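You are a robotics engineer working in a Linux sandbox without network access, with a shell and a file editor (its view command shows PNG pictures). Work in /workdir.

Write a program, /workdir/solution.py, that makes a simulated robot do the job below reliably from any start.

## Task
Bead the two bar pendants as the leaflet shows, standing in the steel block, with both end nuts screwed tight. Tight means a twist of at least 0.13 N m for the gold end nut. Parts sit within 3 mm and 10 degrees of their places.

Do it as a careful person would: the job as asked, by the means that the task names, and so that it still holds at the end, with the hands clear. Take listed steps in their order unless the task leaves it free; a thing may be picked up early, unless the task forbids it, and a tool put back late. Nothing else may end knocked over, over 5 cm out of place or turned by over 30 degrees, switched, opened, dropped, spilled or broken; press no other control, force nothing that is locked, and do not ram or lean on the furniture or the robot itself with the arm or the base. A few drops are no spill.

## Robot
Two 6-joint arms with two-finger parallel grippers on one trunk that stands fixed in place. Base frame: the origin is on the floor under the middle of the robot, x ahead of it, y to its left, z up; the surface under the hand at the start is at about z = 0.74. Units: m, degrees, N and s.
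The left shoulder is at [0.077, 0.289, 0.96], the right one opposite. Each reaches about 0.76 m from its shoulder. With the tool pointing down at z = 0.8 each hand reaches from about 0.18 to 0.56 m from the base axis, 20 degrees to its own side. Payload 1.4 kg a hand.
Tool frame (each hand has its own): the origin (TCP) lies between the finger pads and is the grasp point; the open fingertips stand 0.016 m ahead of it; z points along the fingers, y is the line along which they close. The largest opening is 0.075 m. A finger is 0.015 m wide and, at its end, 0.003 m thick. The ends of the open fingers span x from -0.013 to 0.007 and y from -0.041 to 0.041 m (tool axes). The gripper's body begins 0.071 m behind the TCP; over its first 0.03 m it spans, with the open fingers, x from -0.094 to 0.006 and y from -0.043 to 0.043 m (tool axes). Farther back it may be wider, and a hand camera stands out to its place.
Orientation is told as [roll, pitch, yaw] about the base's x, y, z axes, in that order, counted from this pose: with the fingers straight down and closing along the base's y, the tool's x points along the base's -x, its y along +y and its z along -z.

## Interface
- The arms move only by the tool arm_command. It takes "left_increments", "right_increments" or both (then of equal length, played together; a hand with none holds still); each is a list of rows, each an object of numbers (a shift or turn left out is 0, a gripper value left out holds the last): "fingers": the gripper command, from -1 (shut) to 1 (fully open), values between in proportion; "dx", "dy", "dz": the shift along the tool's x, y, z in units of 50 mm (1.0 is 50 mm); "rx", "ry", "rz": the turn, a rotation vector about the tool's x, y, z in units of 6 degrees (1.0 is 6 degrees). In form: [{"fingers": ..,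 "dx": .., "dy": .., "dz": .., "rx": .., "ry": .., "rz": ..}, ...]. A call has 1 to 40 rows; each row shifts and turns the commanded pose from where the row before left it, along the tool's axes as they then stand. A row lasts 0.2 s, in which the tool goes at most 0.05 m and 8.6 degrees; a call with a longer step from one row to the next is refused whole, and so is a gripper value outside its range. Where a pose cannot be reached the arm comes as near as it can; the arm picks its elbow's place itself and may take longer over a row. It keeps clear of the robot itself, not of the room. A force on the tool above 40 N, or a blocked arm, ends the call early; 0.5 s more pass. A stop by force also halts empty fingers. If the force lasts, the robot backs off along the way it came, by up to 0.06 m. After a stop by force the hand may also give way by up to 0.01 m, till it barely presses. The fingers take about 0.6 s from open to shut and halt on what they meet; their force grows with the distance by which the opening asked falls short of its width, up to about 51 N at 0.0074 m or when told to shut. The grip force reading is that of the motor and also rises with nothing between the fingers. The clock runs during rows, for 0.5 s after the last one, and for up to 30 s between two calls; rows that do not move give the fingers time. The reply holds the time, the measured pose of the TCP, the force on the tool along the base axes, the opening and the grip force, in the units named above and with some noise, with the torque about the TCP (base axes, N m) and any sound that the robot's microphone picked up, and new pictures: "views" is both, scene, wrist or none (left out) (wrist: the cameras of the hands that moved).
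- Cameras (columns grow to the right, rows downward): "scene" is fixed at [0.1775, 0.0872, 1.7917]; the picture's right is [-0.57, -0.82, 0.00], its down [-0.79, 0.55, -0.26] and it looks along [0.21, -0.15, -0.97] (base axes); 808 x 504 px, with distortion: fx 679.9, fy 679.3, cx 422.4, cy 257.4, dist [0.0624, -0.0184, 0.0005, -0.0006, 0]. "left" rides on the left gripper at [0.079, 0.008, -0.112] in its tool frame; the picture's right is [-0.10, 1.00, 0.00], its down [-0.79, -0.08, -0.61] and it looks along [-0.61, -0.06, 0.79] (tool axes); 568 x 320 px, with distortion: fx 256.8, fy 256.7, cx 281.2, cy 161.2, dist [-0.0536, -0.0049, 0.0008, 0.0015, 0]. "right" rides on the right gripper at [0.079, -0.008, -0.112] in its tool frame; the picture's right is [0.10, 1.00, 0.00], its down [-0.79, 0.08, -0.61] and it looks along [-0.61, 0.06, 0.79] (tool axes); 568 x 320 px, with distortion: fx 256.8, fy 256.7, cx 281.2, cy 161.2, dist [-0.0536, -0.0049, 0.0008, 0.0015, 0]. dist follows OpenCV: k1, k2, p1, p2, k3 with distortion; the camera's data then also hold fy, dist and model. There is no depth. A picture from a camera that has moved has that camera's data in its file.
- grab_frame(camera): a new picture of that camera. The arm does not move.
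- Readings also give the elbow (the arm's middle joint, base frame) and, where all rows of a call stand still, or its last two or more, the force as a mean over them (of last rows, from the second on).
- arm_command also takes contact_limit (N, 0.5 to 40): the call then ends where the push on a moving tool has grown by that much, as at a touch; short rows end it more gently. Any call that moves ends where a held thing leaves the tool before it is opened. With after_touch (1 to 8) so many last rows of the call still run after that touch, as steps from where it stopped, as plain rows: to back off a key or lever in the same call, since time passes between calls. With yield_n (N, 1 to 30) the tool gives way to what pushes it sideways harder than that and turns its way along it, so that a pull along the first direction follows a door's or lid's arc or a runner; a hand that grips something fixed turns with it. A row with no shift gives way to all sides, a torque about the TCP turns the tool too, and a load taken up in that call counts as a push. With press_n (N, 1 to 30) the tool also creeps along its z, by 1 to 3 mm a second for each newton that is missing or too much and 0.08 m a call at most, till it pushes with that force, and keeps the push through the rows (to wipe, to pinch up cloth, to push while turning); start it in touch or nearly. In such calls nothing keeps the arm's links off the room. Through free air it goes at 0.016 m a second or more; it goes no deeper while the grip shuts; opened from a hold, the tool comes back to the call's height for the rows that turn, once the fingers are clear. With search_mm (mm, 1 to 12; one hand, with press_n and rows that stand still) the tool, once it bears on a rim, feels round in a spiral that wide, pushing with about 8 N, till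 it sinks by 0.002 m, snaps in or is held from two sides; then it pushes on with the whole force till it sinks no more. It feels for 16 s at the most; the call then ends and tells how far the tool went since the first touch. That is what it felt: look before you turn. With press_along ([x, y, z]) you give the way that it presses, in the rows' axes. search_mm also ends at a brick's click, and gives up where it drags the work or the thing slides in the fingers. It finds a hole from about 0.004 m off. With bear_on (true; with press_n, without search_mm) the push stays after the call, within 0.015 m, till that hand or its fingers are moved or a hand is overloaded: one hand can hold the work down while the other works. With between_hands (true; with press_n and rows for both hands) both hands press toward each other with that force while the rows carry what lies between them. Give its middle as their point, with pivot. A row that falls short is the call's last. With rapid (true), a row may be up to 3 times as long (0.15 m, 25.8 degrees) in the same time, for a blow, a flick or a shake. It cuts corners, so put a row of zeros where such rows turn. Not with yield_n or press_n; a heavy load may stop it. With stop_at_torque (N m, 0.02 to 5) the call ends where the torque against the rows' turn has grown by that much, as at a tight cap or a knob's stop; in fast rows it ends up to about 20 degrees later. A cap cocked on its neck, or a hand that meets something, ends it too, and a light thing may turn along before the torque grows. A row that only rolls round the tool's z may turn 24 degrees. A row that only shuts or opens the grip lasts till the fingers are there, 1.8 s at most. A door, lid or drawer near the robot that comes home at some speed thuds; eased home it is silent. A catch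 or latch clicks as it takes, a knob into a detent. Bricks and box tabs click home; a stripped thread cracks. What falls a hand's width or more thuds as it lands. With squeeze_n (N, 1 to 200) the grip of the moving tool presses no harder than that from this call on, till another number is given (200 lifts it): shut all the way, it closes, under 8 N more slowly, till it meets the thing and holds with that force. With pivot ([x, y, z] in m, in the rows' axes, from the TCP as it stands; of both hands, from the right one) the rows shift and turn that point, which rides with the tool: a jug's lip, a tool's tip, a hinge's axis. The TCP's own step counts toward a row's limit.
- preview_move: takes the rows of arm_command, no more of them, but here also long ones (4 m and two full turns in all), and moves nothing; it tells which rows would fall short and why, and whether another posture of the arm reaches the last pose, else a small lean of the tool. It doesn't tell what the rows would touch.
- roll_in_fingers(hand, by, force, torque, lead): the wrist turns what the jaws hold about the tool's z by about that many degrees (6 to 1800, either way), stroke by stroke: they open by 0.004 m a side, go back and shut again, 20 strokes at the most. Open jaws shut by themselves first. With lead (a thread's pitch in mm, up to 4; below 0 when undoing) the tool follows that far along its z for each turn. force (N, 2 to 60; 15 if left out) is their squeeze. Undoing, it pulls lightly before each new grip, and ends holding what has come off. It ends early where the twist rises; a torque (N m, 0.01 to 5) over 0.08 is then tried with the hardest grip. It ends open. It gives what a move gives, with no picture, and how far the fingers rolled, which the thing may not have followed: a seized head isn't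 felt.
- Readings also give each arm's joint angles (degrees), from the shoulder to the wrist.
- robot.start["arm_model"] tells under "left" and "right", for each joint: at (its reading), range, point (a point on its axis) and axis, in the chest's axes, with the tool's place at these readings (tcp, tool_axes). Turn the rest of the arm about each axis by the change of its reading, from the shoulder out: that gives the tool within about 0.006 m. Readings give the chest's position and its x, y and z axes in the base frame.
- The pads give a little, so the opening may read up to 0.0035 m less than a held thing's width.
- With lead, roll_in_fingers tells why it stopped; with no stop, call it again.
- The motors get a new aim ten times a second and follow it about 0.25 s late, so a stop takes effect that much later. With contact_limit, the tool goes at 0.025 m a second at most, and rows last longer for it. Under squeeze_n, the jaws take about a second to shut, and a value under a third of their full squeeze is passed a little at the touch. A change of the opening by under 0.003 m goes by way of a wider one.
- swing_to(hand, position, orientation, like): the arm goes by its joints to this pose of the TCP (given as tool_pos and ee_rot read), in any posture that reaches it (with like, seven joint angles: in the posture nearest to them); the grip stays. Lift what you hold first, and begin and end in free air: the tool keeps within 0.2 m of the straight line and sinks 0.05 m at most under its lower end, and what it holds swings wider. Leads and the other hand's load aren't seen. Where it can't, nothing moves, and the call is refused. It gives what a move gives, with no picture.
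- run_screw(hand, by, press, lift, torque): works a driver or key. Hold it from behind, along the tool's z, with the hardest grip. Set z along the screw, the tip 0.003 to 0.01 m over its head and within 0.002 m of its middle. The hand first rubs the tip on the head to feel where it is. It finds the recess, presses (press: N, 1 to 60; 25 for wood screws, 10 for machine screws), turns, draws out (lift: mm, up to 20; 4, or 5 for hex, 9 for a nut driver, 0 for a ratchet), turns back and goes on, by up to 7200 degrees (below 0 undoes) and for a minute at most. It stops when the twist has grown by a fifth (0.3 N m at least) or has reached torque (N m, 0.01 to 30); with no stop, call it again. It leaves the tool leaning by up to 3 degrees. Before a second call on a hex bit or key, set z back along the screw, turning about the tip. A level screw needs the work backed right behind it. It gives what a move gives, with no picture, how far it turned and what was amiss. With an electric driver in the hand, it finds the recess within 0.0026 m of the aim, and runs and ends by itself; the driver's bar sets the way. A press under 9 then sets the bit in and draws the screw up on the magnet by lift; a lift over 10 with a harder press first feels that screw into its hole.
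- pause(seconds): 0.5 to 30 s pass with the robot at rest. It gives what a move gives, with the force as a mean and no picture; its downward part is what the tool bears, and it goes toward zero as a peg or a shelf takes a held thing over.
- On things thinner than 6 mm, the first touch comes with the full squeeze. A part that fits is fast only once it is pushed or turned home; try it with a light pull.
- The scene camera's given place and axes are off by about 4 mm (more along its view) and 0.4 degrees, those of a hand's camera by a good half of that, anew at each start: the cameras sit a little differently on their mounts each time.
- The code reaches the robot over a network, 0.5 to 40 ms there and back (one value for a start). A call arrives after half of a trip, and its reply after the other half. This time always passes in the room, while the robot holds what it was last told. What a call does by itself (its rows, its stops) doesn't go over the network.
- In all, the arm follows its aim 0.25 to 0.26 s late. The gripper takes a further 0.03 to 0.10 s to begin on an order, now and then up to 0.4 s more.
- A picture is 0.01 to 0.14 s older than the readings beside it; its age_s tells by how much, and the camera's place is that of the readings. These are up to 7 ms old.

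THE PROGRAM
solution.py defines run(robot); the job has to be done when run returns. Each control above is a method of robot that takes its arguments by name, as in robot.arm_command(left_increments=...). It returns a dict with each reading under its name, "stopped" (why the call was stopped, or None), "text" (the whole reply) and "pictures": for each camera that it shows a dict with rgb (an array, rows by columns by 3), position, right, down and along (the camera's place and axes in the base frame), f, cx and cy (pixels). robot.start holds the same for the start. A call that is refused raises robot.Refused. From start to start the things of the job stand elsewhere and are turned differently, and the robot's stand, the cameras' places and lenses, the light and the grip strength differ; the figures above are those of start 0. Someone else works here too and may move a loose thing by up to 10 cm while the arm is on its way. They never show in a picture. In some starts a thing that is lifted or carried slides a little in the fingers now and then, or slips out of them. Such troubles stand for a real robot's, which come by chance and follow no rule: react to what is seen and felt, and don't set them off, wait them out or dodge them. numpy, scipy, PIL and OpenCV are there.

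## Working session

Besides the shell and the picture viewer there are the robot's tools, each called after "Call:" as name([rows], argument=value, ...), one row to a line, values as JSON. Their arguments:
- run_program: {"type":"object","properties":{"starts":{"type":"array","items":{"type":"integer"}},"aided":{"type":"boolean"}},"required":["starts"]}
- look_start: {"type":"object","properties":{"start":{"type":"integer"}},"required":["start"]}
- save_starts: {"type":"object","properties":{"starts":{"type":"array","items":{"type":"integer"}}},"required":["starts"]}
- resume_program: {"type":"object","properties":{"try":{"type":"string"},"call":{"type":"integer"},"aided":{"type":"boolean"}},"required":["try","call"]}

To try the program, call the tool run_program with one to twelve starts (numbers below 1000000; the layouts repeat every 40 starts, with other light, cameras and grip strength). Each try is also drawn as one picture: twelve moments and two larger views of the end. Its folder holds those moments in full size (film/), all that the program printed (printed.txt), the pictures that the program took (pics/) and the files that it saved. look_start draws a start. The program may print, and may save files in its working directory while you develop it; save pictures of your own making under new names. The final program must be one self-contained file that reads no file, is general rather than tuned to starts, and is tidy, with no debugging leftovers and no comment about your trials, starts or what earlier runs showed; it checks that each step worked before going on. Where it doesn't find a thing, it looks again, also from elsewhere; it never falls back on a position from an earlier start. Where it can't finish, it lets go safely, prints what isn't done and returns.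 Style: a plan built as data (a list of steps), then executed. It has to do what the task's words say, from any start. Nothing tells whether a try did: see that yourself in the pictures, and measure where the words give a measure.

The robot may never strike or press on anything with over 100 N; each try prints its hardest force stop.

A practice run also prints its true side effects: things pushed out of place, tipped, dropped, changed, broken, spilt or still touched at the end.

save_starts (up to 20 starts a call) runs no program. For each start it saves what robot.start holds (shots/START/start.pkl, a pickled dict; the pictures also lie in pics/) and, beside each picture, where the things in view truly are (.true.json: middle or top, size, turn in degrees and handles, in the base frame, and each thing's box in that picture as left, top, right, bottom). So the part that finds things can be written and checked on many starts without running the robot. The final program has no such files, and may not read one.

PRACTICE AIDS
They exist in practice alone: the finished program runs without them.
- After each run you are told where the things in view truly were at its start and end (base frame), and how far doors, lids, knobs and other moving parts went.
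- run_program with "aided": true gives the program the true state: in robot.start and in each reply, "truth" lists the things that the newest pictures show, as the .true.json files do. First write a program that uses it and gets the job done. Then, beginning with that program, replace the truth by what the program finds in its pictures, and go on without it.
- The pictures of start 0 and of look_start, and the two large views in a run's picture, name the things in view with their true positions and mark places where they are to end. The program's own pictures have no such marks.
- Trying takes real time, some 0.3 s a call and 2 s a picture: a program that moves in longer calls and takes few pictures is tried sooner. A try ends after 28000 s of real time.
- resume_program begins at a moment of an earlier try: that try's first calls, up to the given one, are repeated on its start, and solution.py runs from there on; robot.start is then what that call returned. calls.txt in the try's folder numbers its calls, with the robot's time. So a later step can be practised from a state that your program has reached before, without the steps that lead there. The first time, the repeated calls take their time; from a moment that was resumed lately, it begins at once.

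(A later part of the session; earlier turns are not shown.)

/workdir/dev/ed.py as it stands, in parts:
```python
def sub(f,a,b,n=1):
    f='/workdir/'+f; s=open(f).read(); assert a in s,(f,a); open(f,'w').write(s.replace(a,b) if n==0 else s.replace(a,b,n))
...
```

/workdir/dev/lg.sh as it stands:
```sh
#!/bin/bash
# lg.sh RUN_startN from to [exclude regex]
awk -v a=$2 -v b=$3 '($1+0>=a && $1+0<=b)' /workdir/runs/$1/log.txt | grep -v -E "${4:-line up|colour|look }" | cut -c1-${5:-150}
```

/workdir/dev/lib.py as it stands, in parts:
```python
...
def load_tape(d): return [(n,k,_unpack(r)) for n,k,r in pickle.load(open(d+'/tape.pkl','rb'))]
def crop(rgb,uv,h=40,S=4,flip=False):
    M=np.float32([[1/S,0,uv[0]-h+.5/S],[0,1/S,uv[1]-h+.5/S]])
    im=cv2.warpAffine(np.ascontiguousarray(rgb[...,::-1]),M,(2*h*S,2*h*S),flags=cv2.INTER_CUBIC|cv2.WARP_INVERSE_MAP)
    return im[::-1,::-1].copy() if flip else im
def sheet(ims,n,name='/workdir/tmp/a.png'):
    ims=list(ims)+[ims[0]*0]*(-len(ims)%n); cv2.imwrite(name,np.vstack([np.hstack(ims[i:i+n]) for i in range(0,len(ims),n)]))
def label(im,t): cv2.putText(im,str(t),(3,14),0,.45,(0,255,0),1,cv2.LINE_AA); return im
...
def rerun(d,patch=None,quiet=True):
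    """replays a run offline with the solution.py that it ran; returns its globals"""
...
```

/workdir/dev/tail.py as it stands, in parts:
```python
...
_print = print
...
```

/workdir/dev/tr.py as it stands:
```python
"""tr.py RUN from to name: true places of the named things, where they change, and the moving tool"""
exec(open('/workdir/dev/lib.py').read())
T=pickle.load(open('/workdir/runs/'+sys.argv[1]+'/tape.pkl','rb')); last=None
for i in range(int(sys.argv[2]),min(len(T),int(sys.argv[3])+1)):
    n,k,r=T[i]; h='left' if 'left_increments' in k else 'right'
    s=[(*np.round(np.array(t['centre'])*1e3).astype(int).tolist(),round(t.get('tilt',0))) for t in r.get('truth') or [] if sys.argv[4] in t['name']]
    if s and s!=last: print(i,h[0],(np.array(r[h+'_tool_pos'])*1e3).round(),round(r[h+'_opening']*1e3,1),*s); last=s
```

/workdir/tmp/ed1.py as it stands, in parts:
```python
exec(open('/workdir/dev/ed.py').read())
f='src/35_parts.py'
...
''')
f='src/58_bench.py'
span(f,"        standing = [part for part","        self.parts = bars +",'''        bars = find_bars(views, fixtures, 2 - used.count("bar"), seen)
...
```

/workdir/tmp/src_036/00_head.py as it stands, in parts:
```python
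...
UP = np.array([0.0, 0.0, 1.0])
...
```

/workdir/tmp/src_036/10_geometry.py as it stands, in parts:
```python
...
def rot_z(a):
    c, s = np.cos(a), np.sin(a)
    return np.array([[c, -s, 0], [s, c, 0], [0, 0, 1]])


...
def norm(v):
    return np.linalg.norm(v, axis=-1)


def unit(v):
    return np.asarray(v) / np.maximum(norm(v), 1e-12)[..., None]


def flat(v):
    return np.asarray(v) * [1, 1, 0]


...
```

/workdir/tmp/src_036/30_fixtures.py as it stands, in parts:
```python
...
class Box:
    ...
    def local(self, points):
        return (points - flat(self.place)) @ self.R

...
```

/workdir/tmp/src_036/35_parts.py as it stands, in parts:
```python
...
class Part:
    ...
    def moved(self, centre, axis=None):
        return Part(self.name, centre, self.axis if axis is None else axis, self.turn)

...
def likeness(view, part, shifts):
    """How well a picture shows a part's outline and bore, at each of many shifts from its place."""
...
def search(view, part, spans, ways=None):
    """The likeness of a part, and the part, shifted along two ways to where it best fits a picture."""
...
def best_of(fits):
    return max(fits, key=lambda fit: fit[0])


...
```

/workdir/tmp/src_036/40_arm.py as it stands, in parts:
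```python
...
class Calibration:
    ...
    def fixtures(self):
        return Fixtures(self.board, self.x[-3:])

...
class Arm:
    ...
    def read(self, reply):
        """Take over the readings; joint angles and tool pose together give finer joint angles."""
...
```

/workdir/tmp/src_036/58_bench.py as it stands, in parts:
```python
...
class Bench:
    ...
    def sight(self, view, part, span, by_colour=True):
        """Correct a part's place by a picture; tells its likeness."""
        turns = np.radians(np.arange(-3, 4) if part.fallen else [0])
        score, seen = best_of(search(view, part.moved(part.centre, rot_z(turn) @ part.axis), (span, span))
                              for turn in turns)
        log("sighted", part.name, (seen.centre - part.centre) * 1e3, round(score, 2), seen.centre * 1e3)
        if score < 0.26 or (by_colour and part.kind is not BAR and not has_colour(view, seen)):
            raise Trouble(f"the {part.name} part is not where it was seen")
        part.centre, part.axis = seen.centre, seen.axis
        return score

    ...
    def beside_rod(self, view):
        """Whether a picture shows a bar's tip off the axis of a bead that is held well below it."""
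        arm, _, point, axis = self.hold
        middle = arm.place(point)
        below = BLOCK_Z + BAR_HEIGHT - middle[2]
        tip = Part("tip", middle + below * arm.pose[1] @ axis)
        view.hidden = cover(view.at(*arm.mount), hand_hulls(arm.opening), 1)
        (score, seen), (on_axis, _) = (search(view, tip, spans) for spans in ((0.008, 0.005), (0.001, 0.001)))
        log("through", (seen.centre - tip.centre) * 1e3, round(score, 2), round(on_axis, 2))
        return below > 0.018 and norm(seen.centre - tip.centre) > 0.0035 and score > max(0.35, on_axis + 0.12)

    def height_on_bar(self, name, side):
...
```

```bash
cd /workdir; cat src/35_parts.py; cat dev/strip.py; sed -n 1,60p dev/lib.py
```

```text
# ---------------------------------------------------------------- beads, nuts and bars

def rings(profile, count=40):
    """Points on a turned shape about z, from (radius, height) pairs in mm."""
    a = np.linspace(0, 2 * np.pi, count, endpoint=False)
    return np.vstack([np.c_[r * np.cos(a), r * np.sin(a), np.full(count, z)] for r, z in profile]) / 1000


def skin(profile):
    """Rows of point, normal, area and zone on a turned shape, from (radius, height, zone) in mm."""
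    rows = []
    for (r0, z0, zone), (r1, z1, _) in zip(profile, profile[1:]):
        length = np.hypot(r1 - r0, z1 - z0)
        n = max(1, round(length / 0.7))
        for t in (np.arange(n) + 0.5) / n:
            radius = r0 + t * (r1 - r0)
            count = max(4, int(2 * np.pi * radius))
            rows.append(np.c_[rings([(radius, z0 + t * (z1 - z0))], count),
                              unit(rings([(z1 - z0, r0 - r1)], count)),
                              np.tile([length * radius / n / count, zone], (count, 1))])
    return np.vstack(rows)


SIDE, FACE, LINER, BORE = range(4)
DOME = [(6.5 * np.cos(a), 1.5 + 6.5 * np.sin(a)) for a in np.linspace(0, 1.5, 8)]
Kind = namedtuple("Kind", "points half width squeeze skin")
BEAD = Kind(rings([(r, s * z) for r, z in ((5.3, 6), (6.4, 5.5), (7.1, 4.4), (7.4, 2)) for s in (-1, 1)]),
            0.006, 0.0137, 25,
            skin([(0, -6, BORE), (2.1, -6, LINER), (3.4, -6, FACE), (5.8, -6, SIDE), (6.7, -5.2, SIDE),
                  (7.2, -3, SIDE), (7.4, 0, SIDE), (7.2, 3, SIDE), (6.7, 5.2, SIDE), (5.8, 6, FACE),
                  (3.4, 6, LINER), (2.1, 6, BORE), (0, 6, BORE)]))
NUT = Kind(rings([(6.5, -8)] + DOME), 0.008, 0.0124, 25,
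           skin([(0, -8, BORE), (2.1, -8, FACE), (6.3, -8, SIDE), (6.5, -7.6, SIDE)]
                + [(r, z, SIDE) for r, z in DOME]))
BAR = Kind(rings([(7, -4.5), (7, 4.5)]), 0.0045, 0.013, 30, None)
TIP = Kind(rings([(1.5, -7.5), (1.5, -2.3), (0.9, -1.5)], 16), 0.003, 0.003, 0, None)
TAB_HALF, TAB_LENGTH, BAR_HEIGHT, ROD_WIDTH = np.array([0.002, 0.006, 0]), 0.012, 0.064, 0.003
BAR_PIECES = [rings([(7, 4.5)]), rings([(1.5, 4.5), (1.5, 57.2), (0.9, 58)]),
              np.array(list(product((-2, 2), (-6, 6), (-16.5, -4.5)))) / 1000]
RESTING_TILTS = (0, 90, 129)


class Part:
    """A bead (named by its colour), a nut, or a bar, with its collar's middle and its tab's turn."""

    def __init__(self, name, centre, axis=UP, turn=0.0, inspected=False):
        self.name, self.centre, self.axis = name, np.array(centre, float), np.array(axis, float)
        self.kind = {"nut": NUT, "bar": BAR, "tip": TIP}.get(name, BEAD)
        self.turn, self.inspected = turn, inspected

    def moved(self, centre, axis=None):
        return Part(self.name, centre, self.axis if axis is None else axis, self.turn)

    def turned(self, angle):
        return Part(self.name, self.centre, self.axis, self.turn + angle)

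    def resting(self, floor, tilt=0, azimuth=0):
        """The part at its place, at rest on a floor with its axis tilted toward an azimuth."""
        part = self.moved(self.centre, rot_z(np.radians(azimuth)) @ rot_y(np.radians(tilt)) @ UP)
        return part.moved(flat(self.centre) + (floor + part.depth) * UP)

    def settled(self, floor):
        """The part as it comes to rest when it is let go on a floor."""
        tilt = min(self.tilt, 180 - self.tilt) if self.kind is BEAD else self.tilt
        tilt = min(RESTING_TILTS, key=lambda resting: abs(resting - tilt))
        return self.resting(floor, tilt, np.degrees(np.arctan2(self.axis[1], self.axis[0])))

    @property
    def tilt(self):
        return angle_between(self.axis, UP)

    @property
    def fallen(self):
        """Whether it is a bar that lies, and so must be taken by its rod."""
        return self.kind is BAR and bool(self.tilt > 25)

    @property
    def width(self):
        """How far the fingers stay open on it."""
        return ROD_WIDTH if self.fallen else self.kind.width

    @property
    def pieces(self):
        """Convex pieces whose outlines show in a picture."""
        axes = turn_between(UP, self.axis) @ rot_z(np.radians(self.turn))
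        return [self.centre + piece @ axes.T for piece in [self.kind.points] + BAR_PIECES * (self.kind is BAR)]

    @property
    def depth(self):
        """How far its lowest point is below its middle."""
        return self.centre[2] - np.vstack(self.pieces)[:, 2].min()

    def balls(self):
        """Balls (x, y, z, radius) that take up its room."""
        balls = [np.r_[self.centre, 0.008]]
        if self.kind is BAR:
            balls += [np.r_[self.centre - 0.012 * self.axis, 0.007]]
            balls += [np.r_[self.centre + h * self.axis, 0.004] for h in np.arange(0.008, 0.06, 0.005)]
        return balls


def silhouette(view, points, gap=1.5):
    """Evenly spaced points on the outline of a convex shape, and its directions in the picture."""
    uv = view.project(points)
    loop = cv2.convexHull(uv.astype(np.float32), returnPoints=False)[:, 0]
    loop = np.r_[loop, loop[0]]
    run = np.r_[0, np.cumsum(norm(np.diff(uv[loop], axis=0)))]
    at = np.linspace(0, run[-1], max(12, int(run[-1] / gap)), endpoint=False)
    line = np.array([np.interp(at, run, c) for c in points[loop].T]).T
    uv = view.project(line)
    return line, unit(np.roll(uv, -1, 0) - np.roll(uv, 1, 0))


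def circle(centre, axis, radius, count=16):
    return centre + rings([(1000 * radius, 0)], count) @ turn_between(UP, axis).T


def line_support(lines, uv, along):
    """How well the edges at pixel places run along given directions, from -1 to 1."""
    found, (x, y) = sample(lines, uv), np.moveaxis(along, -1, 0)
    return found[..., 0] * (x * x - y * y) + found[..., 1] * 2 * x * y


def likeness(view, part, shifts):
    """How well a picture shows a part's outline and bore, at each of many shifts from its place."""
    line, along = map(np.vstack, zip(*(silhouette(view, piece) for piece in part.pieces)))
    places = line + shifts[:, None]
    seen = view.shows(places)
    support = line_support(view.lines, view.project(places), along)
    score = (support * seen).sum(1) / (0.7 * seen.sum(1) + 0.3 * len(line))
    facing = part.axis @ unit(view.p - part.centre)
    if part.kind is BEAD and abs(facing) > (0.3 if part.tilt < 15 else 0.6):
        end = part.centre + np.sign(facing) * BEAD.half * part.axis
        bore, liner, face = (sample(view.logs, view.project(circle(end, part.axis, r) + shifts[:, None])).mean(2)
                             for r in (0.0011, 0.0029, 0.0045))
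        score += (0.25 * np.tanh((liner - bore) / 0.15).mean(1)
                  + 0.15 * np.tanh((liner - face) / 0.15).mean(1)) * view.shows(end + shifts)
    return score


def level_ways(view, place):
    """Level shifts that move a place by one unit across the line of sight."""
    ray = unit(place - view.p)
    ahead = unit(flat(ray))
    return np.array([ahead / max(-ray[2], 0.25), np.cross(UP, ahead)])


def search(view, part, spans, ways=None):
    """The likeness of a part, and the part, shifted along two ways to where it best fits a picture."""
    ways = level_ways(view, part.centre) if ways is None else ways
    best = np.zeros(2)
    for reach, step in ((spans, 0.0005), ((0.0005, 0.0005), 0.000125)):
        grid = best + np.array(list(product(*(np.arange(-r, r + 1e-6, step) for r in reach))))
        score = likeness(view, part, grid @ ways) - 0.04 * norm(grid / spans) ** 2
        best = grid[score.argmax()]
    return score.max(), part.moved(part.centre + best @ ways)


def best_of(fits):
    return max(fits, key=lambda fit: fit[0])


def shading_misfit(view, part):
    """What is left of a part's picture when each zone is given a colour, shaded by its normals."""
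    rows, turn = part.kind.skin, turn_between(UP, part.axis).T
    points, normals = part.centre + rows[:, :3] @ turn, rows[:, 3:6] @ turn
    facing = normals @ unit(view.p - part.centre)
    weight = np.sqrt(np.where((facing > 0.25) & view.shows(points), facing * rows[:, 6], 1e-9))[:, None]
    terms = np.c_[normals, rows[:, 7:] == np.arange(4)] * weight
    seen = sample(view.matt, view.project(points)) * weight
    left = seen - terms @ np.linalg.lstsq(terms, seen, rcond=1e-3)[0]
    return (left ** 2).sum() / (weight ** 2).sum()


def resting_fits(views, part, floor):
    """(score, part) for each way in which a bead or a nut can rest, upright first."""
    ways = [(0, 0)] + list(product(RESTING_TILTS[1:], range(0, 360, 15)))
    fits = []
    for tilt, azimuth in ways:
        found = [search(view, part.resting(floor, tilt, azimuth), (0.004, 0.004)) for view in views]
        scores = [score - 0.4 * np.log(shading_misfit(view, seen) + 0.001)
                  for view, (score, seen) in zip(views, found)]
        middle = np.mean([seen.centre for _, seen in found], 0)
        fits.append((np.mean(scores) - 0.12 * (tilt > 90), found[0][1].moved(middle)))
    return fits


def tab_fits(views, bar):
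    """(score, bar) for each turn of a standing bar's tab."""
    turns = np.arange(0, 180, 1.5)
    found = [search(view, bar, (0.004, 0.004))[1] for view in views]
    scores = np.mean([[likeness(view, seen.turned(turn), np.zeros((1, 3)))[0] for turn in turns]
                      for view, seen in zip(views, found)], 0)
    return [(score, found[-1].turned(turn)) for score, turn in zip(scores, turns)]
"""strip.py run from [to] [h S n dy]: crops around the fingertips"""
import sys
exec(open('/workdir/dev/lib.py').read())
a=sys.argv[1:]; d=a[0] if '/' in a[0] else sorted(glob.glob('/workdir/runs/'+a[0]+'*'))[-1]
v=[int(x) for x in a[1:]]; v+= [0,9999,36,4,5,0][len(v):]
T=load_tape(d); ims=[]
for i,(n,k,r) in enumerate(T):
    if v[0]<=i<=v[1] and r.get('pictures'):
        for h,p in r['pictures'].items():
            if h=='scene': continue
            ims.append(label(crop(p['rgb'],(280,125-v[5]),v[2],v[3],True) if v[2] else np.ascontiguousarray(p['rgb'][::-1,::-1,::-1]),f'{i} {h[0]}'))
sheet(ims,v[4])
import sys,glob,pickle
sys.path.insert(0,'/workdir/dev')
for _f in sorted(glob.glob('/workdir/src/*.py')): exec(compile(open(_f).read(),_f,'exec'))
_main=globals().get('run')
exec(open('/workdir/dev/tail.py').read())
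run=_main
def last_run(start=None): return sorted(glob.glob('/workdir/runs/*_start%s'%('*' if start is None else start)))[-1]
def load_tape(d): return [(n,k,_unpack(r)) for n,k,r in pickle.load(open(d+'/tape.pkl','rb'))]
def crop(rgb,uv,h=40,S=4,flip=False):
    M=np.float32([[1/S,0,uv[0]-h+.5/S],[0,1/S,uv[1]-h+.5/S]])
    im=cv2.warpAffine(np.ascontiguousarray(rgb[...,::-1]),M,(2*h*S,2*h*S),flags=cv2.INTER_CUBIC|cv2.WARP_INVERSE_MAP)
    return im[::-1,::-1].copy() if flip else im
def sheet(ims,n,name='/workdir/tmp/a.png'):
    ims=list(ims)+[ims[0]*0]*(-len(ims)%n); cv2.imwrite(name,np.vstack([np.hstack(ims[i:i+n]) for i in range(0,len(ims),n)]))
def label(im,t): cv2.putText(im,str(t),(3,14),0,.45,(0,255,0),1,cv2.LINE_AA); return im
def scatter(x,y,cols=None,size=420,title=''):
    x=np.array(x,float);y=np.array(y,float); im=np.full((size,size,3),255,np.uint8)
    def sc(v): lo,hi=v.min(),v.max(); hi+=1e-9; return lo,hi,40+(v-lo)/(hi-lo)*(size-55)
    a,b,u=sc(x); c,d,w=sc(y)
    for t in np.linspace(0,1,5):
        k=int(40+t*(size-55)); cv2.line(im,(k,0),(k,size),(225,)*3); cv2.line(im,(0,size-k),(size,size-k),(225,)*3)
        cv2.putText(im,'%.3g'%(a+t*(b-a)),(k-18,size-8),0,.35,(0,0,0)); cv2.putText(im,'%.3g'%(c+t*(d-c)),(0,size-k),0,.35,(0,0,0))
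    for i in range(len(x)): cv2.circle(im,(int(u[i]),size-int(w[i])),3,(0,0,0) if cols is None else tuple(int(t) for t in cols[i]),-1)
    cv2.putText(im,title,(50,12),0,.45,(0,0,0)); return im
def overlay(view,pts,centre=None,h=20,S=10,flip=True,stretch=False):
    uv=view.project(pts); c=uv.mean(0) if centre is None else np.array(centre,float)
    im=crop(view.rgb,c,h,S)
    if stretch: im=((im-float(im.min()))/(float(im.max())-im.min())*255).astype(np.uint8)
    for u in (uv-c+h)*S-.5: cv2.circle(im,(int(u[0]*4),int(u[1]*4)),5,(0,255,0),-1,cv2.LINE_AA,2)
    return im[::-1,::-1].copy() if flip else im
def replay(exp,tape,upto=None):
    """runs an experiment file on a tape, offline"""
    global TAPE
    TAPE=Tape(None,tape+'/tape.pkl',upto); exec(open(exp).read(),globals())
    try: run(TAPE)
    except ReplayEnd as e: _print(e)
def rerun(d,patch=None,quiet=True):
    """replays a run offline with the solution.py that it ran; returns its globals"""
    s=open(d+'/solution.py').read(); G={'__name__':'x'}; exec(compile(s,'old','exec'),G)
    if quiet: G['print']=lambda *a,**k:None
    if patch: patch(G)
    G['TAPE']=G['Tape'](None,d+'/tape.pkl')
    try: G['MAIN'](G['TAPE'])
    except BaseException as e: _print('  end:',repr(e)[:100])
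    return G
```

```bash
cd /workdir; python3 dev/tr.py 036_start380 217 228 white | head -20; python3 dev/strip.py 036_start380 218 226 60 3 4
```

```text
217 l [398. 247. 771.] 25.1 (398, 248, 757, 90) (385, 84, 803, 0)
```

View /workdir/tmp/a.png

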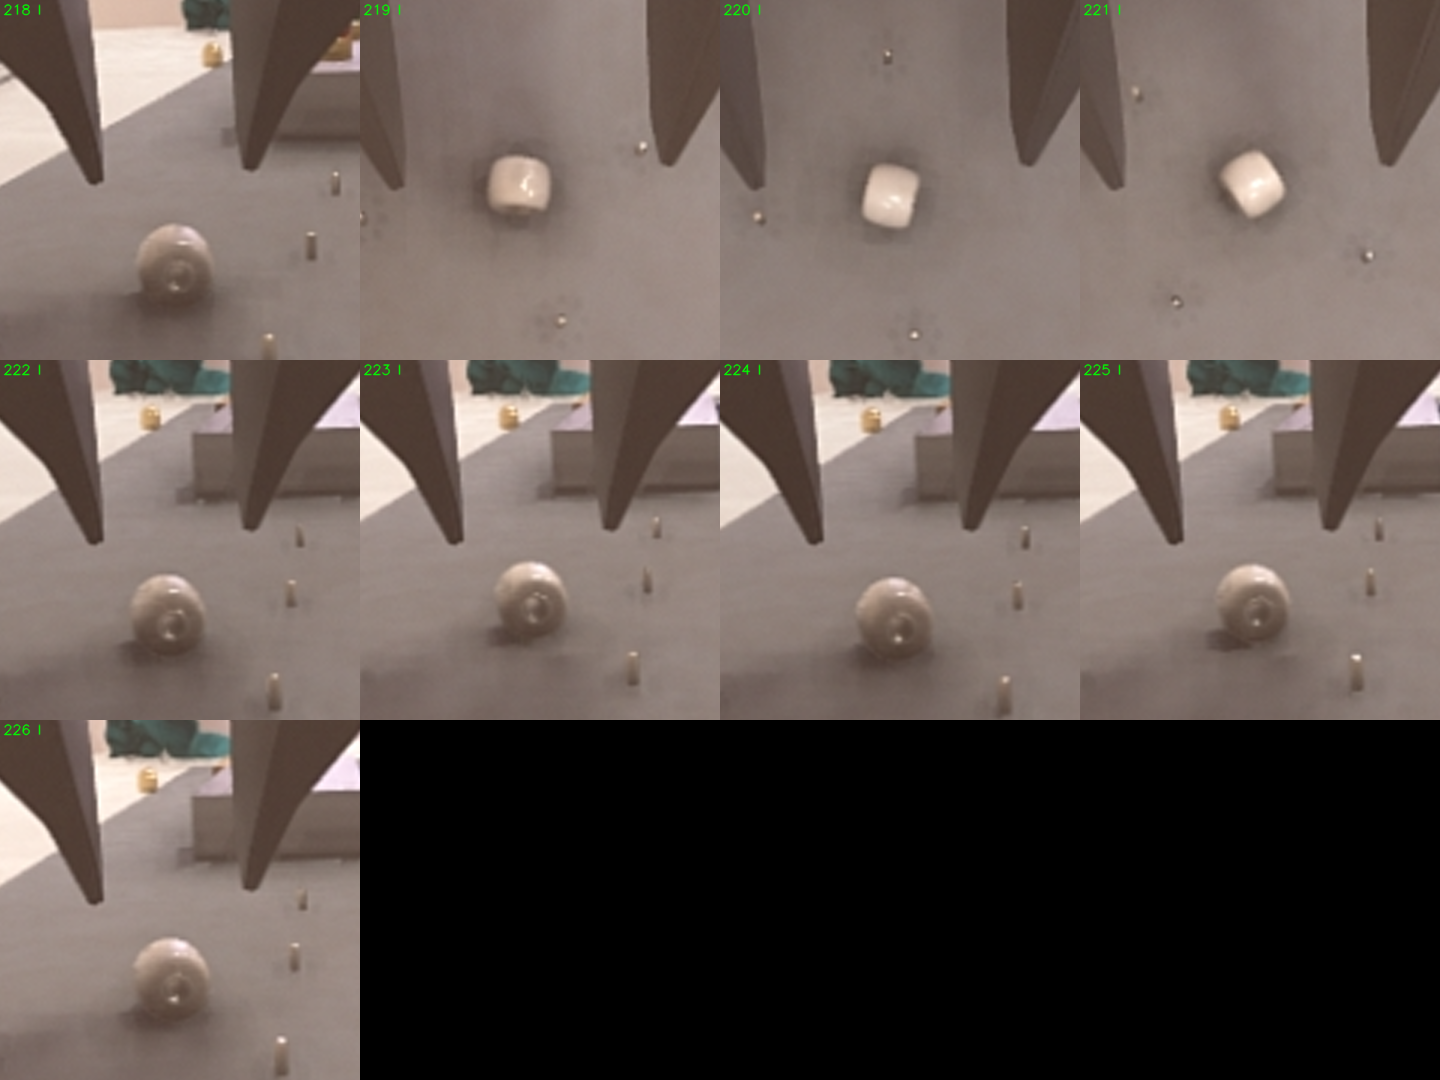

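```bash
cd /workdir; for s in 362 375 385; do echo == $s; grep -E " survey | parts " runs/036_start$s/log.txt | cut -c1-330; done; sh dev/lg.sh 036_start362 113 117 "look|line up|lower" 160; echo; sh dev/lg.sh 036_start376 112 131 "look|line up|colour" 160;  python3 dev/tr.py 036_start376 112 133 white | cut -c1-150; echo; sh dev/lg.sh 036_start387 176 184 "look|line up|colour" 160
```

```text
== 362
18 50 survey blue:0.98/5.0 red:0.91/4.6 blue:0.87/4.8 yellow:0.86/4.8 pink:0.85/5.0 black:0.85/4.9 green:0.82/4.6 purple:0.74/4.8 nut:0.66/4.5 nut:0.61/4.0 white:0.56/3.3 white:0.50/2.9
18 50 parts bar[ 415. -233.] bar[ 415. -173.] blue[213.   5.] red[212. 208.] blue[495.  88.] yellow[209. 107.] pink[365. 268.] black[470. 257.] green[400. 298.] purple[309. 219.] nut[367. -94.] nut[ 377. -310.] white[454. 209.] white[524. -53.]
131 250 survey blue:0.97/5.0 blue:0.91/4.9 yellow:0.81/4.7 black:0.69/4.8 pink:0.68/4.8 purple:0.68/4.7 white:0.65/4.3 nut:0.63/4.3 nut:0.62/4.2 white:0.29/0.0
131 250 parts blue[214.   5.] blue[495.  88.] yellow[209. 107.] black[470. 257.] pink[363. 266.] purple[308. 218.] white[374. 173.] nut[367. -94.] nut[ 376. -310.]
255 448 survey blue:1.04/5.0 pink:0.78/4.8 purple:0.77/4.7 nut:0.70/4.9 nut:0.67/4.7 white:0.50/2.9
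255 448 parts blue[214.   5.] pink[365. 267.] purple[309. 220.] nut[367. -94.] nut[ 377. -310.] white[525. -53.]
== 375
33 61 survey yellow:0.89/5.0 pink:0.87/5.0 blue:0.86/4.9 purple:0.80/4.9 red:0.78/5.0 black:0.73/5.0 green:0.68/4.7 nut:0.65/4.4 blue:0.61/3.9 white:0.48/2.8 white:0.40/0.0 nut:0.25/0.3
33 61 parts bar[ 526. -278.] bar[ 526. -218.] yellow[521. 137.] pink[476. 222.] blue[380.  -0.] purple[421. 174.] red[333. 236.] black[453. 144.] green[521.  55.] nut[ 511. -142.] blue[599.  24.] white[337.  41.] nut[ 596. -330.]
311 478 survey pink:0.86/4.9 blue:0.84/4.9 nut:0.68/4.8 purple:0.62/3.1 nut:0.44/2.3 white:0.40/1.9
311 478 parts pink[475. 220.] blue[416. -74.] nut[ 511. -142.] purple[421. 172.] nut[ 597. -330.] white[578. -71.]
== 385
26 58 survey blue:1.00/4.9 black:0.88/4.9 blue:0.88/5.0 red:0.87/4.8 pink:0.84/5.0 green:0.84/5.0 yellow:0.83/4.7 purple:0.73/5.0 nut:0.61/3.9 white:0.50/2.9 white:0.43/2.3 nut:0.40/0.0
26 58 parts bar[ 479. -226.] bar[ 477. -166.] blue[369. -27.] black[378.  12.] blue[568.  72.] red[309. 186.] pink[416. 274.] green[412. 120.] yellow[316.  63.] purple[362. 223.] nut[ 471. -108.] white[598. -90.] white[591.   8.]
386 698 survey pink:0.71/4.9 purple:0.64/4.3 nut:0.47/2.7
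386 698 parts pink[414. 271.] purple[361. 222.] nut[ 550. -285.]
115 208 on bar green [ 0.  -0.4  0. ] 0.96
115 208 ===== string white left 0
115 208 grip white [454.18 208.61 756.  ] left [-15.  21.] [ 1.    0.   13.07] True
116 212 sighted white [0.56 2.06 0.  ] 0.23 [454.74 210.67 756.  ]
116 212 ===== string white left 1

112 207 on bar green [-0.05 -0.19  0.  ] 0.92
112 207 ===== string white left 0
112 207 grip white [231.46 -39.94 756.  ] right [90. 21.] [ 1.    0.   13.07] True
113 211 sighted white [0.09 0.54 0.  ] 0.95 [231.54 -39.39 756.  ]
116 216     lower [7.22 4.05] [1.33 0.94]
116 216 touch 1.0
117 216 seen at -0.4
117 216 sighted white [ 0.03 -0.41  0.  ] 1.01 [231.57 -39.8  756.  ]
117 216 off [ 0.47 -1.17  0.42]
118 218 shut 13.1
119 220 hold [ 0.21  0.12 13.33] [-0.47  0.12  0.17] 0.79
120 224 hold [ 0.21 -0.13 13.33] [ 0.   -0.25 -0.  ] 0.87
120 224 rod [0.13 0.66 0.  ] 0.65
120 224   over [-1.28  2.2  13.  ]
123 228     lower [10.57  0.11] [0.63 1.07]
128 233     lower [10.2  -0.23] [0.58 1.06]
128 233     down [-1.33 -0.95 -6.23] [-0.1   0.58 -0.09  0.16 -0.02  0.01]
129 234 lowered [-1.43 -0.98 -1.43]
129 234 through [-7.81 -7.54  0.  ] 0.44 0.29
129 234 ===== string white left 1
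130 235 put down [ 398.95 -161.66  756.05] [22. 21.] 1
131 239 hold [ 0.09 -0.   13.37] [-0.12  0.12  0.04] 0.83
112 r [ 330. -130.  869.] 24.9 (243, -34, 756, 0) (278, -239, 756, 0)
119 r [236. -27. 793.] 13.1 (242, -35, 776, 0) (278, -239, 756, 0)
120 r [326. -58. 876.] 13.1 (332, -64, 859, 1) (278, -239, 756, 0)
121 r [330. -57. 877.] 13.1 (335, -62, 860, 1) (278, -239, 756, 0)
122 r [332. -54. 877.] 13.1 (338, -60, 861, 2) (278, -239, 756, 0)
123 r [330. -56. 866.] 13.1 (336, -62, 850, 1) (278, -239, 756, 0)
125 r [328. -57. 866.] 13.1 (334, -64, 849, 0) (278, -239, 756, 0)
127 r [329. -57. 866.] 13.1 (335, -63, 850, 0) (278, -239, 756, 0)
128 r [327. -58. 856.] 13.1 (333, -65, 840, 1) (278, -239, 756, 0)
129 r [327. -59. 830.] 13.1 (333, -66, 813, 0) (278, -239, 756, 0)
131 r [ 402. -151.  783.] 13.1 (407, -156, 767, 0) (278, -239, 756, 0)
132 r [ 400. -152.  773.] 13.1 (405, -156, 758, 0) (278, -239, 756, 0)
133 r [ 399. -151.  771.] 13.1 (404, -156, 756, 0) (278, -239, 756, 0)

183 338     lower [13.98  9.02] [1.89 1.45]
183 338 touch -4.0
183 338 ===== string blue right 1
```

```bash
cd /workdir; python3 - <<'E'
exec(open('/workdir/dev/lib.py').read())
ims=[]
for d,n in (('036_start376',129),('035_start353',98),('036_start380',130),('036_start380',164)):
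    T=load_tape('runs/'+d)
    for h,p in T[n][2]['pictures'].items(): ims.append(label(crop(p['rgb'],(280,150),50,4,True),f'{d} {n} {h[0]}'))
sheet(ims,4)
E
cat runs/03[456]_start*/log.txt | grep through | sed 's/[][]/ /g' | awk '{d=sqrt($4*$4+$5*$5); if (d>3.5) print $4,$5,$7,$8, $7-$8}' | sort -k5 -n | tail -12; cat runs/03[456]_start*/log.txt | grep -c through
```

```text
6.39 8.58 0.24 0.2 0.04
-8.83 5.49 0.42 0.37 0.05
-11.06 -5.66 0.28 0.22 0.06
-4.27 3.56 0.39 0.31 0.08
-2.93 2.18 0.42 0.33 0.09
-7.29 -11.45 0.26 0.17 0.09
-8.72 10.93 0.4 0.3 0.1
-7.59 -8.05 0.45 0.34 0.11
-7.81 -7.54 0.44 0.29 0.15
1.43 5. 0.33 0.16 0.17
6.66 3.79 0.39 0.2 0.19
-6.78 -8.45 0.25 0.05 0.2
281
```

View /workdir/tmp/a.png

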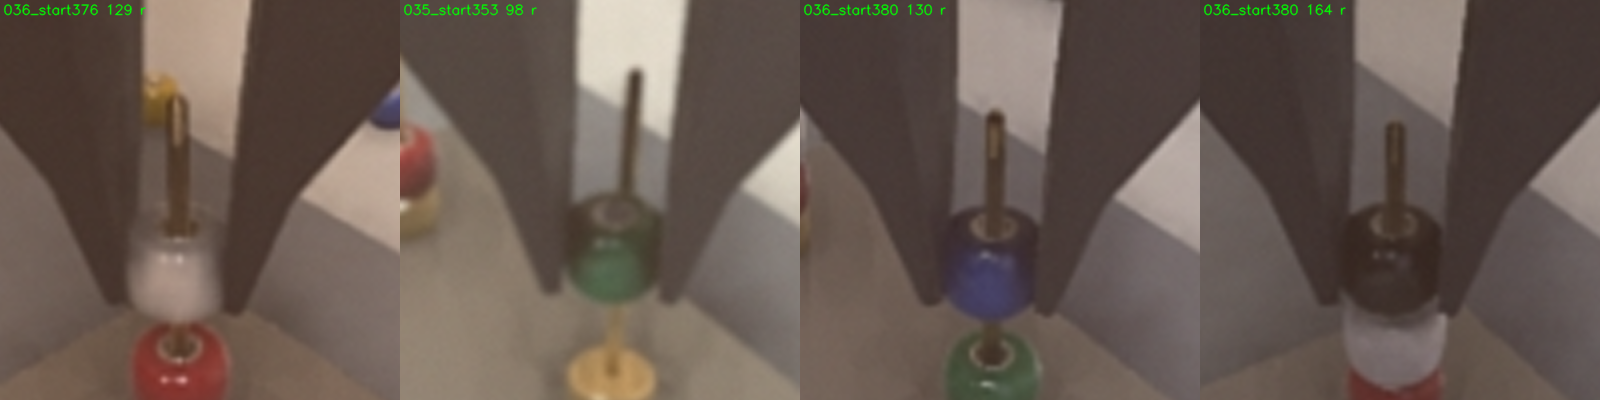

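```bash
cd /workdir; cat > tmp/ly.py <<'E'
exec(open('/workdir/dev/lib.py').read())
def one(d):
    T=pickle.load(open(d+'/tape.pkl','rb'))
    board=[t for r in T for t in (r[2].get('truth') or []) if 'board' in t['name']][0]['centre']
    def patch(G):
        old=G['Bench'].sight
        def sight(self,view,part,span,by_colour=True):
            if part.tilt>15 and part.inspected and not part.fallen:
                n=G['TAPE'].n if hasattr(G['TAPE'],'n') else None
                along=unit(flat(part.axis)); res=[]
                tr=None
                for k in range(min(n,len(T)-1),-1,-1):
                    c=[np.array(t['centre'])-board for t in T[k][2].get('truth') or [] if part.name in t['name'] and t['centre'][2]<.77]
                    loc=self.fixtures.board.local(part.centre)
                    c=[x for x in c if norm((x-loc)[:2])<.03]
                    if c: tr=c[0]; break
                for ways in (None,np.array([.3*along,np.cross(UP,along)])):
                    s,seen=G['search'](view,part,(span,span),ways)
                    e=(self.fixtures.board.local(seen.centre)-tr)*[1,1,0] if tr is not None else np.full(3,np.nan)
                    res+=[s,e@along*1e3,e@np.cross(UP,along)*1e3]
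                e=(loc-tr)*[1,1,0] if tr is not None else np.full(3,np.nan)
                _print(d[-3:],n,part.name,span,'el %.0f'%np.degrees(np.arcsin(-unit(part.centre-view.p)[2])),'before %.1f %.1f'%(e@along*1e3,e@np.cross(UP,along)*1e3),'| old %.2f %.1f %.1f | new %.2f %.1f %.1f'%tuple(res),flush=True)
            return old(self,view,part,span,by_colour)
        G['Bench'].sight=sight
    rerun(d,patch)
for s in sys.argv[1:]: one('/workdir/runs/036_start'+s)
E
grep -n "class Tape" -A25 dev/tail.py | head -50
```

```text
26:class Tape:
27-    """Records calls; replays the first `upto` calls of an old tape before going live."""
28-    def __init__(s, robot, old=None, upto=None):
29-        s.robot = robot; s.old = _pickle.load(open(old, 'rb')) if old else None
30-        s.upto = (len(s.old) - 1 if upto is None else upto) if old else 0
31-        s.Refused = robot.Refused if robot else type('Refused', (Exception,), {})
32-        s.start = _unpack(s.old[0][2]) if old else robot.start
33-        s.log = [('start', {}, _pack(s.start))]; s.truth = s.start.get('truth'); s.pics = 0; s.t = 0; s.seen = {}
34-
35-    @property
36-    def n(s): return len(s.log) - 1
37-
38-    def __getattr__(s, name):
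39-        def call(**kw):
40-            i = len(s.log)
41-            if i <= s.upto:
42-                if s.old[i][0] != name: raise ReplayEnd(f'diverged at {i}: {name} for {s.old[i][0]}')
43-                s.log.append(s.old[i]); r = _unpack(s.old[i][2])
44-            elif s.robot is None: raise ReplayEnd('end of tape')
45-            else:
46-                r = getattr(s.robot, name)(**kw); s.log.append((name, kw, _pack(r)))
47-            if r.get('truth'): s.truth = r['truth']
48-            s.t = r.get('t', s.t)
49-            if s.robot and s.t > 2000: raise ReplayEnd('cut off')
50-            if r.get('stopped'): print('!!!! stopped', i, r['stopped'])
51-            s.pics += len(r.get('pictures') or {})
```

```bash
cd /workdir; export OMP_NUM_THREADS=1; (timeout 560 python3 tmp/ly.py 380 367 375 > tmp/ly1.txt 2>&1 &  timeout 560 python3 tmp/ly.py 340 387 385 > tmp/ly2.txt 2>&1; wait); cat tmp/ly1.txt tmp/ly2.txt | cut -c1-130
```

```text
380 205 white 0.014 el 43 before 1.2 0.3 | old 0.67 0.8 0.1 | new 0.67 0.8 0.1
380 210 white 0.005 el 37 before 0.8 0.1 | old 0.61 0.8 0.8 | new 0.61 0.9 0.8
380 222 white 0.014 el 21 before 3.3 0.2 | old 0.51 12.6 -1.0 | new 0.48 0.9 0.2
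380 223 white 0.014 el 21 before 12.6 -1.0 | old 0.48 1.2 0.4 | new 0.47 12.9 -1.4
380 224 white 0.014 el 21 before 1.2 0.4 | old 0.54 11.6 -1.3 | new 0.42 0.5 -0.1
380 225 white 0.014 el 21 before 11.6 -1.3 | old 0.58 1.0 0.2 | new 0.36 12.4 -1.1
380 226 white 0.014 el 21 before 1.0 0.2 | old 0.55 12.4 -1.4 | new 0.40 1.1 -0.3
380 227 white 0.014 el 21 before 12.4 -1.4 | old 0.54 0.8 0.1 | new 0.39 13.3 -1.4
380 228 white 0.014 el 21 before 0.8 0.1 | old 0.54 12.6 -1.0 | new 0.39 0.5 0.4
380 254 white 0.014 el 21 before 0.3 -0.1 | old 0.49 11.9 -1.1 | new 0.43 1.0 -0.3
380 255 white 0.014 el 21 before 11.9 -1.1 | old 0.53 13.0 -1.2 | new 0.53 12.9 -1.3
380 259 white 0.005 el 13 before 13.0 -1.2 | old 0.45 0.5 0.1 | new 0.19 14.1 -1.2
380 263 white 0.005 el 12 before 0.5 0.1 | old 0.54 3.0 -0.2 | new 0.46 1.9 -0.1
380 415 nut 0.014 el 48 before 0.7 0.1 | old 0.78 0.9 0.3 | new 0.78 0.9 0.3
380 419 nut 0.005 el 42 before 0.9 0.3 | old 0.69 0.8 0.7 | new 0.69 0.9 0.7
380 431 nut 0.014 el 29 before 0.4 0.2 | old 0.74 -0.6 -0.1 | new 0.74 -0.5 -0.2
380 435 nut 0.005 el 21 before -0.6 -0.1 | old 0.68 -0.6 0.0 | new 0.68 -0.5 0.0
367 269 blue 0.014 el 61 before 0.3 0.7 | old 0.97 -0.5 0.0 | new 0.97 -0.4 0.0
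367 273 blue 0.005 el 56 before -0.5 0.0 | old 0.75 -0.8 0.1 | new 0.74 -0.8 0.1
375 537 nut 0.014 el 44 before 1.0 -0.6 | old 0.55 1.2 -0.7 | new 0.55 1.1 -0.7
375 546 nut 0.005 el 37 before 1.2 -0.7 | old 0.44 1.6 -0.7 | new 0.43 1.6 -0.7
375 563 nut 0.014 el 85 before 0.7 -0.3 | old 0.71 0.8 -0.4 | new 0.71 0.8 -0.4
375 567 nut 0.005 el 84 before 0.8 -0.4 | old 0.71 0.9 -0.5 | new 0.71 0.9 -0.4
340 237 white 0.014 el 43 before 0.5 1.0 | old 0.70 0.2 1.7 | new 0.70 0.2 1.8
340 244 white 0.005 el 36 before 0.2 1.7 | old 0.73 0.7 0.7 | new 0.73 0.6 0.7
340 260 white 0.014 el 21 before 3.1 0.1 | old 0.43 11.5 -0.9 | new 0.41 0.3 -0.3
340 261 white 0.014 el 21 before 11.5 -0.9 | old 0.49 0.0 0.1 | new 0.46 12.4 -1.3
340 262 white 0.014 el 21 before 0.0 0.1 | old 0.57 0.0 -0.2 | new 0.57 0.1 -0.2
340 266 white 0.005 el 12 before 0.0 -0.2 | old 0.52 1.5 0.0 | new 0.48 0.6 0.1
340 424 nut 0.014 el 48 before 0.7 0.1 | old 0.76 1.0 0.4 | new 0.76 1.0 0.4
340 428 nut 0.005 el 41 before 1.0 0.4 | old 0.69 0.8 0.7 | new 0.69 0.9 0.8
340 440 nut 0.014 el 29 before 0.2 -0.5 | old 0.73 0.2 -0.5 | new 0.73 0.3 -0.5
340 445 nut 0.005 el 21 before 0.2 -0.5 | old 0.67 -0.9 -0.3 | new 0.66 -0.4 -0.2
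387 127 blue 0.014 el 61 before -0.4 0.2 | old 0.82 -0.8 0.8 | new 0.82 -0.8 0.8
387 140 blue 0.005 el 56 before -0.8 0.8 | old 0.73 -1.4 0.5 | new 0.72 -1.1 0.6
387 164 blue 0.014 el 63 before -0.3 0.4 | old 0.56 -0.2 1.4 | new 0.56 -0.2 1.4
387 175 blue 0.005 el 56 before -0.2 1.4 | old 0.51 0.7 0.8 | new 0.49 0.6 0.9
387 221 blue 0.014 el 61 before -0.2 0.2 | old 0.52 0.3 0.6 | new 0.52 0.3 0.5
387 234 blue 0.005 el 57 before 0.3 0.6 | old 0.60 0.6 -0.0 | new 0.61 0.5 0.1
387 250 blue 0.014 el 84 before -0.2 -0.5 | old 0.70 -0.4 -0.6 | new 0.70 -0.4 -0.5
387 254 blue 0.005 el 84 before -0.4 -0.6 | old 0.67 -0.3 0.3 | new 0.67 -0.2 0.4
387 378 blue 0.014 el 85 before 0.6 0.4 | old 0.75 0.5 0.5 | new 0.75 0.6 0.5
387 382 blue 0.005 el 84 before 0.5 0.5 | old 0.72 0.5 -0.2 | new 0.72 0.5 -0.1
385 395 nut 0.014 el 45 before 0.9 -0.3 | old 0.48 0.9 -0.1 | new 0.49 0.8 -0.1
385 400 nut 0.005 el 38 before 0.9 -0.1 | old 0.37 1.5 -0.3 | new 0.37 1.4 -0.3
385 412 nut 0.014 el 85 before -0.2 -0.1 | old 0.71 -0.1 -0.1 | new 0.71 -0.0 -0.1
385 417 nut 0.005 el 84 before -0.1 -0.1 | old 0.69 -0.0 -0.3 | new 0.69 -0.0 -0.3
```

```bash
cd /workdir; cat > tmp/e1.py <<'E'
exec(open('/workdir/dev/ed.py').read())
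sub('src/58_bench.py','''        """Correct a part's place by a picture; tells its likeness."""
        turns = np.radians(np.arange(-3, 4) if part.fallen else [0])
        score, seen = best_of(search(view, part.moved(part.centre, rot_z(turn) @ part.axis), (span, span))
''','''        """Correct a part's place by a picture; tells its likeness. One that lies may roll, but hardly slide."""
        turns, ways = np.radians(np.arange(-3, 4) if part.fallen else [0]), None
        if part.inspected and part.tilt > 15:
            ways = np.array([0.3 * unit(flat(part.axis)), unit(np.cross(UP, part.axis))])
        score, seen = best_of(search(view, part.moved(part.centre, rot_z(turn) @ part.axis), (span, span), ways)
''')
sub('src/58_bench.py','''        return below > 0.018 and norm(seen.centre - tip.centre) > 0.0035 and score > max(0.35, on_axis + 0.12)
''','''        margin = 0.12 if (seen.centre - tip.centre) @ (tip.centre - view.p) > 0 else 0.25    # a glint can pass for a tip
        return below > 0.018 and norm(seen.centre - tip.centre) > 0.0035 and score > max(0.35, on_axis + margin)
''')
E
python3 tmp/e1.py; sh dev/lg.sh 036_start387 120 260 "look|line up|lower|colour|seen at|hold|survey" 150 | head -80; python3 dev/tr.py 036_start387 140 186 blue | cut -c1-120 | head -40
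```

```text
122 234 sighted blue [-0.99  1.97  0.  ] 0.8 [225.76 189.94 746.  ]
122 234 inspected blue 4 2.3 2.64 129 [ 0.67 -0.39 -0.63] 0.0
122 234 grip blue [225.82 189.81 748.43] right [-30.  -0.] [0.   0.   9.07] False
127 247 sighted blue [-0.12  0.75  0.  ] 0.82 [225.69 190.55 748.43]
137 258 touch 0.3
140 261 sighted blue [-0.65  0.03  0.  ] 0.73 [225.04 190.59 748.43]
140 261 off [-0.14  0.5   0.23]
141 263 shut 13.5
144 266 put down [ 310.59 -244.03  759.64] [ 13. -28.] 23
147 273 SLID 9.493268819647401 0.79
149 276 landed [-5.89  1.83 -2.25] 21.339125357404534
151 278 grip blue [ 487.54 -107.01  746.  ] right [-0. -0.] [ 0.   0.  11.5] False
154 288 sighted blue [ 0.19 -0.74  0.  ] 0.69 [ 487.72 -107.75  746.  ]
154 288 resting 2.13 2.19
161 305 sighted blue [-0.26  1.42  0.  ] 0.73 [ 487.47 -106.34  746.  ]
161 305 inspected blue 4 2.15 2.22 90 [1. 0. 0.] 0.0
161 305 grip blue [ 486.71 -107.13  747.4 ] right [-0. -0.] [ 0.   0.  10.1] False
164 315 sighted blue [0.09 1.01 0.  ] 0.56 [ 486.8  -106.12  747.4 ]
172 325 touch -1.0
175 328 sighted blue [ 0.94 -0.57  0.  ] 0.51 [ 487.74 -106.69  747.4 ]
175 328 off [ 3.65 -2.93  0.61]
183 338 touch -4.0
183 338 ===== string blue right 1
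208 383 bars 0.13 0.12
208 383 parts yellow[458. -38.] pink[364. 164.] purple[310. 115.] nut[ 378. -210.] nut[ 473. -403.] black[519. 134.] blue[ 340. -240.] white[ 270. -20
208 383 grip blue [ 487.54 -107.01  746.  ] right [45. 12.] [ 4.58  0.   11.71] True
211 402 sighted blue [-0.09  0.08  0.  ] 0.57 [ 487.45 -106.93  746.  ]
211 402 resting 2.15 2.2
218 420 sighted blue [0.01 0.29 0.  ] 0.69 [ 487.46 -106.64  746.  ]
218 420 inspected blue 4 2.14 2.2 90 [1. 0. 0.] 0.0
218 420 grip blue [ 486.89 -107.36  747.4 ] right [-0. -0.] [ 0.   0.  10.1] False
221 430 sighted blue [0.4 0.4 0. ] 0.52 [ 487.29 -106.96  747.4 ]
231 442 touch 1.8
234 444 sighted blue [ 0.34 -0.6   0.  ] 0.6 [ 487.64 -107.56  747.4 ]
234 444 off [ 1.33 -0.37 -0.08]
235 446 shut 13.6
238 449 put down [ 339.19 -300.13  757.41] [-0. -0.] 90
243 457 landed [-3.47 -0.82 -0.71] 90.99606709036085
245 459 grip blue [ 339.54 -240.01  756.  ] right [15. 21.] [ 1.    0.   13.07] True
246 463 sighted blue [-0.59 -1.11  0.  ] 0.67 [ 338.94 -241.12  756.  ]
246 463 resting 2.1 2.41
249 478 sighted blue [0.6 1.1 0. ] 0.65 [ 339.55 -240.02  756.  ]
249 478 inspected blue 4 2.11 2.26 90 [-0.87  0.5   0.  ] 0.0
249 478 grip blue [ 339.43 -240.2   757.39] right [-30. -28.] [-1.31  0.   11.62] False
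250 483 sighted blue [ 0.25 -0.03  0.  ] 0.7 [ 339.68 -240.23  757.39]
253 487 touch 0.1
254 488 sighted blue [-0.57 -0.7   0.  ] 0.67 [ 339.11 -240.93  757.39]
254 488 off [-0.2  -0.4   0.28]
255 490 shut 12.9
256 491 SLID 1.5027811933359134 0.46
256 491 put down [ 451.7  -186.96  758.63] [16. 42.] 20
260 500 landed [-3.35  0.35 -0.34] 21.020204603665576
140 r [234. 196. 761.] 27.2 (236, 194, 747, 129) (497, -103, 747, 90)
141 r [234. 195. 761.] 13.5 (235, 193, 748, 129) (497, -103, 747, 90)
142 r [234. 196. 785.] 13.5 (236, 194, 772, 129) (497, -103, 747, 90)
145 r [ 324. -234.  782.] 13.4 (323, -235, 773, 157) (497, -103, 747, 90)
148 r [ 320. -237.  783.] 13.4 (319, -237, 774, 157) (497, -103, 747, 90)
149 r [ 315. -236.  776.] 13.4 (314, -237, 767, 159) (497, -103, 747, 90)
150 r [ 315. -235.  776.] 13.4 (314, -236, 767, 159) (497, -103, 747, 90)
151 r [ 315. -235.  776.] 24.4 (349, -236, 757, 90) (497, -103, 747, 90)
```

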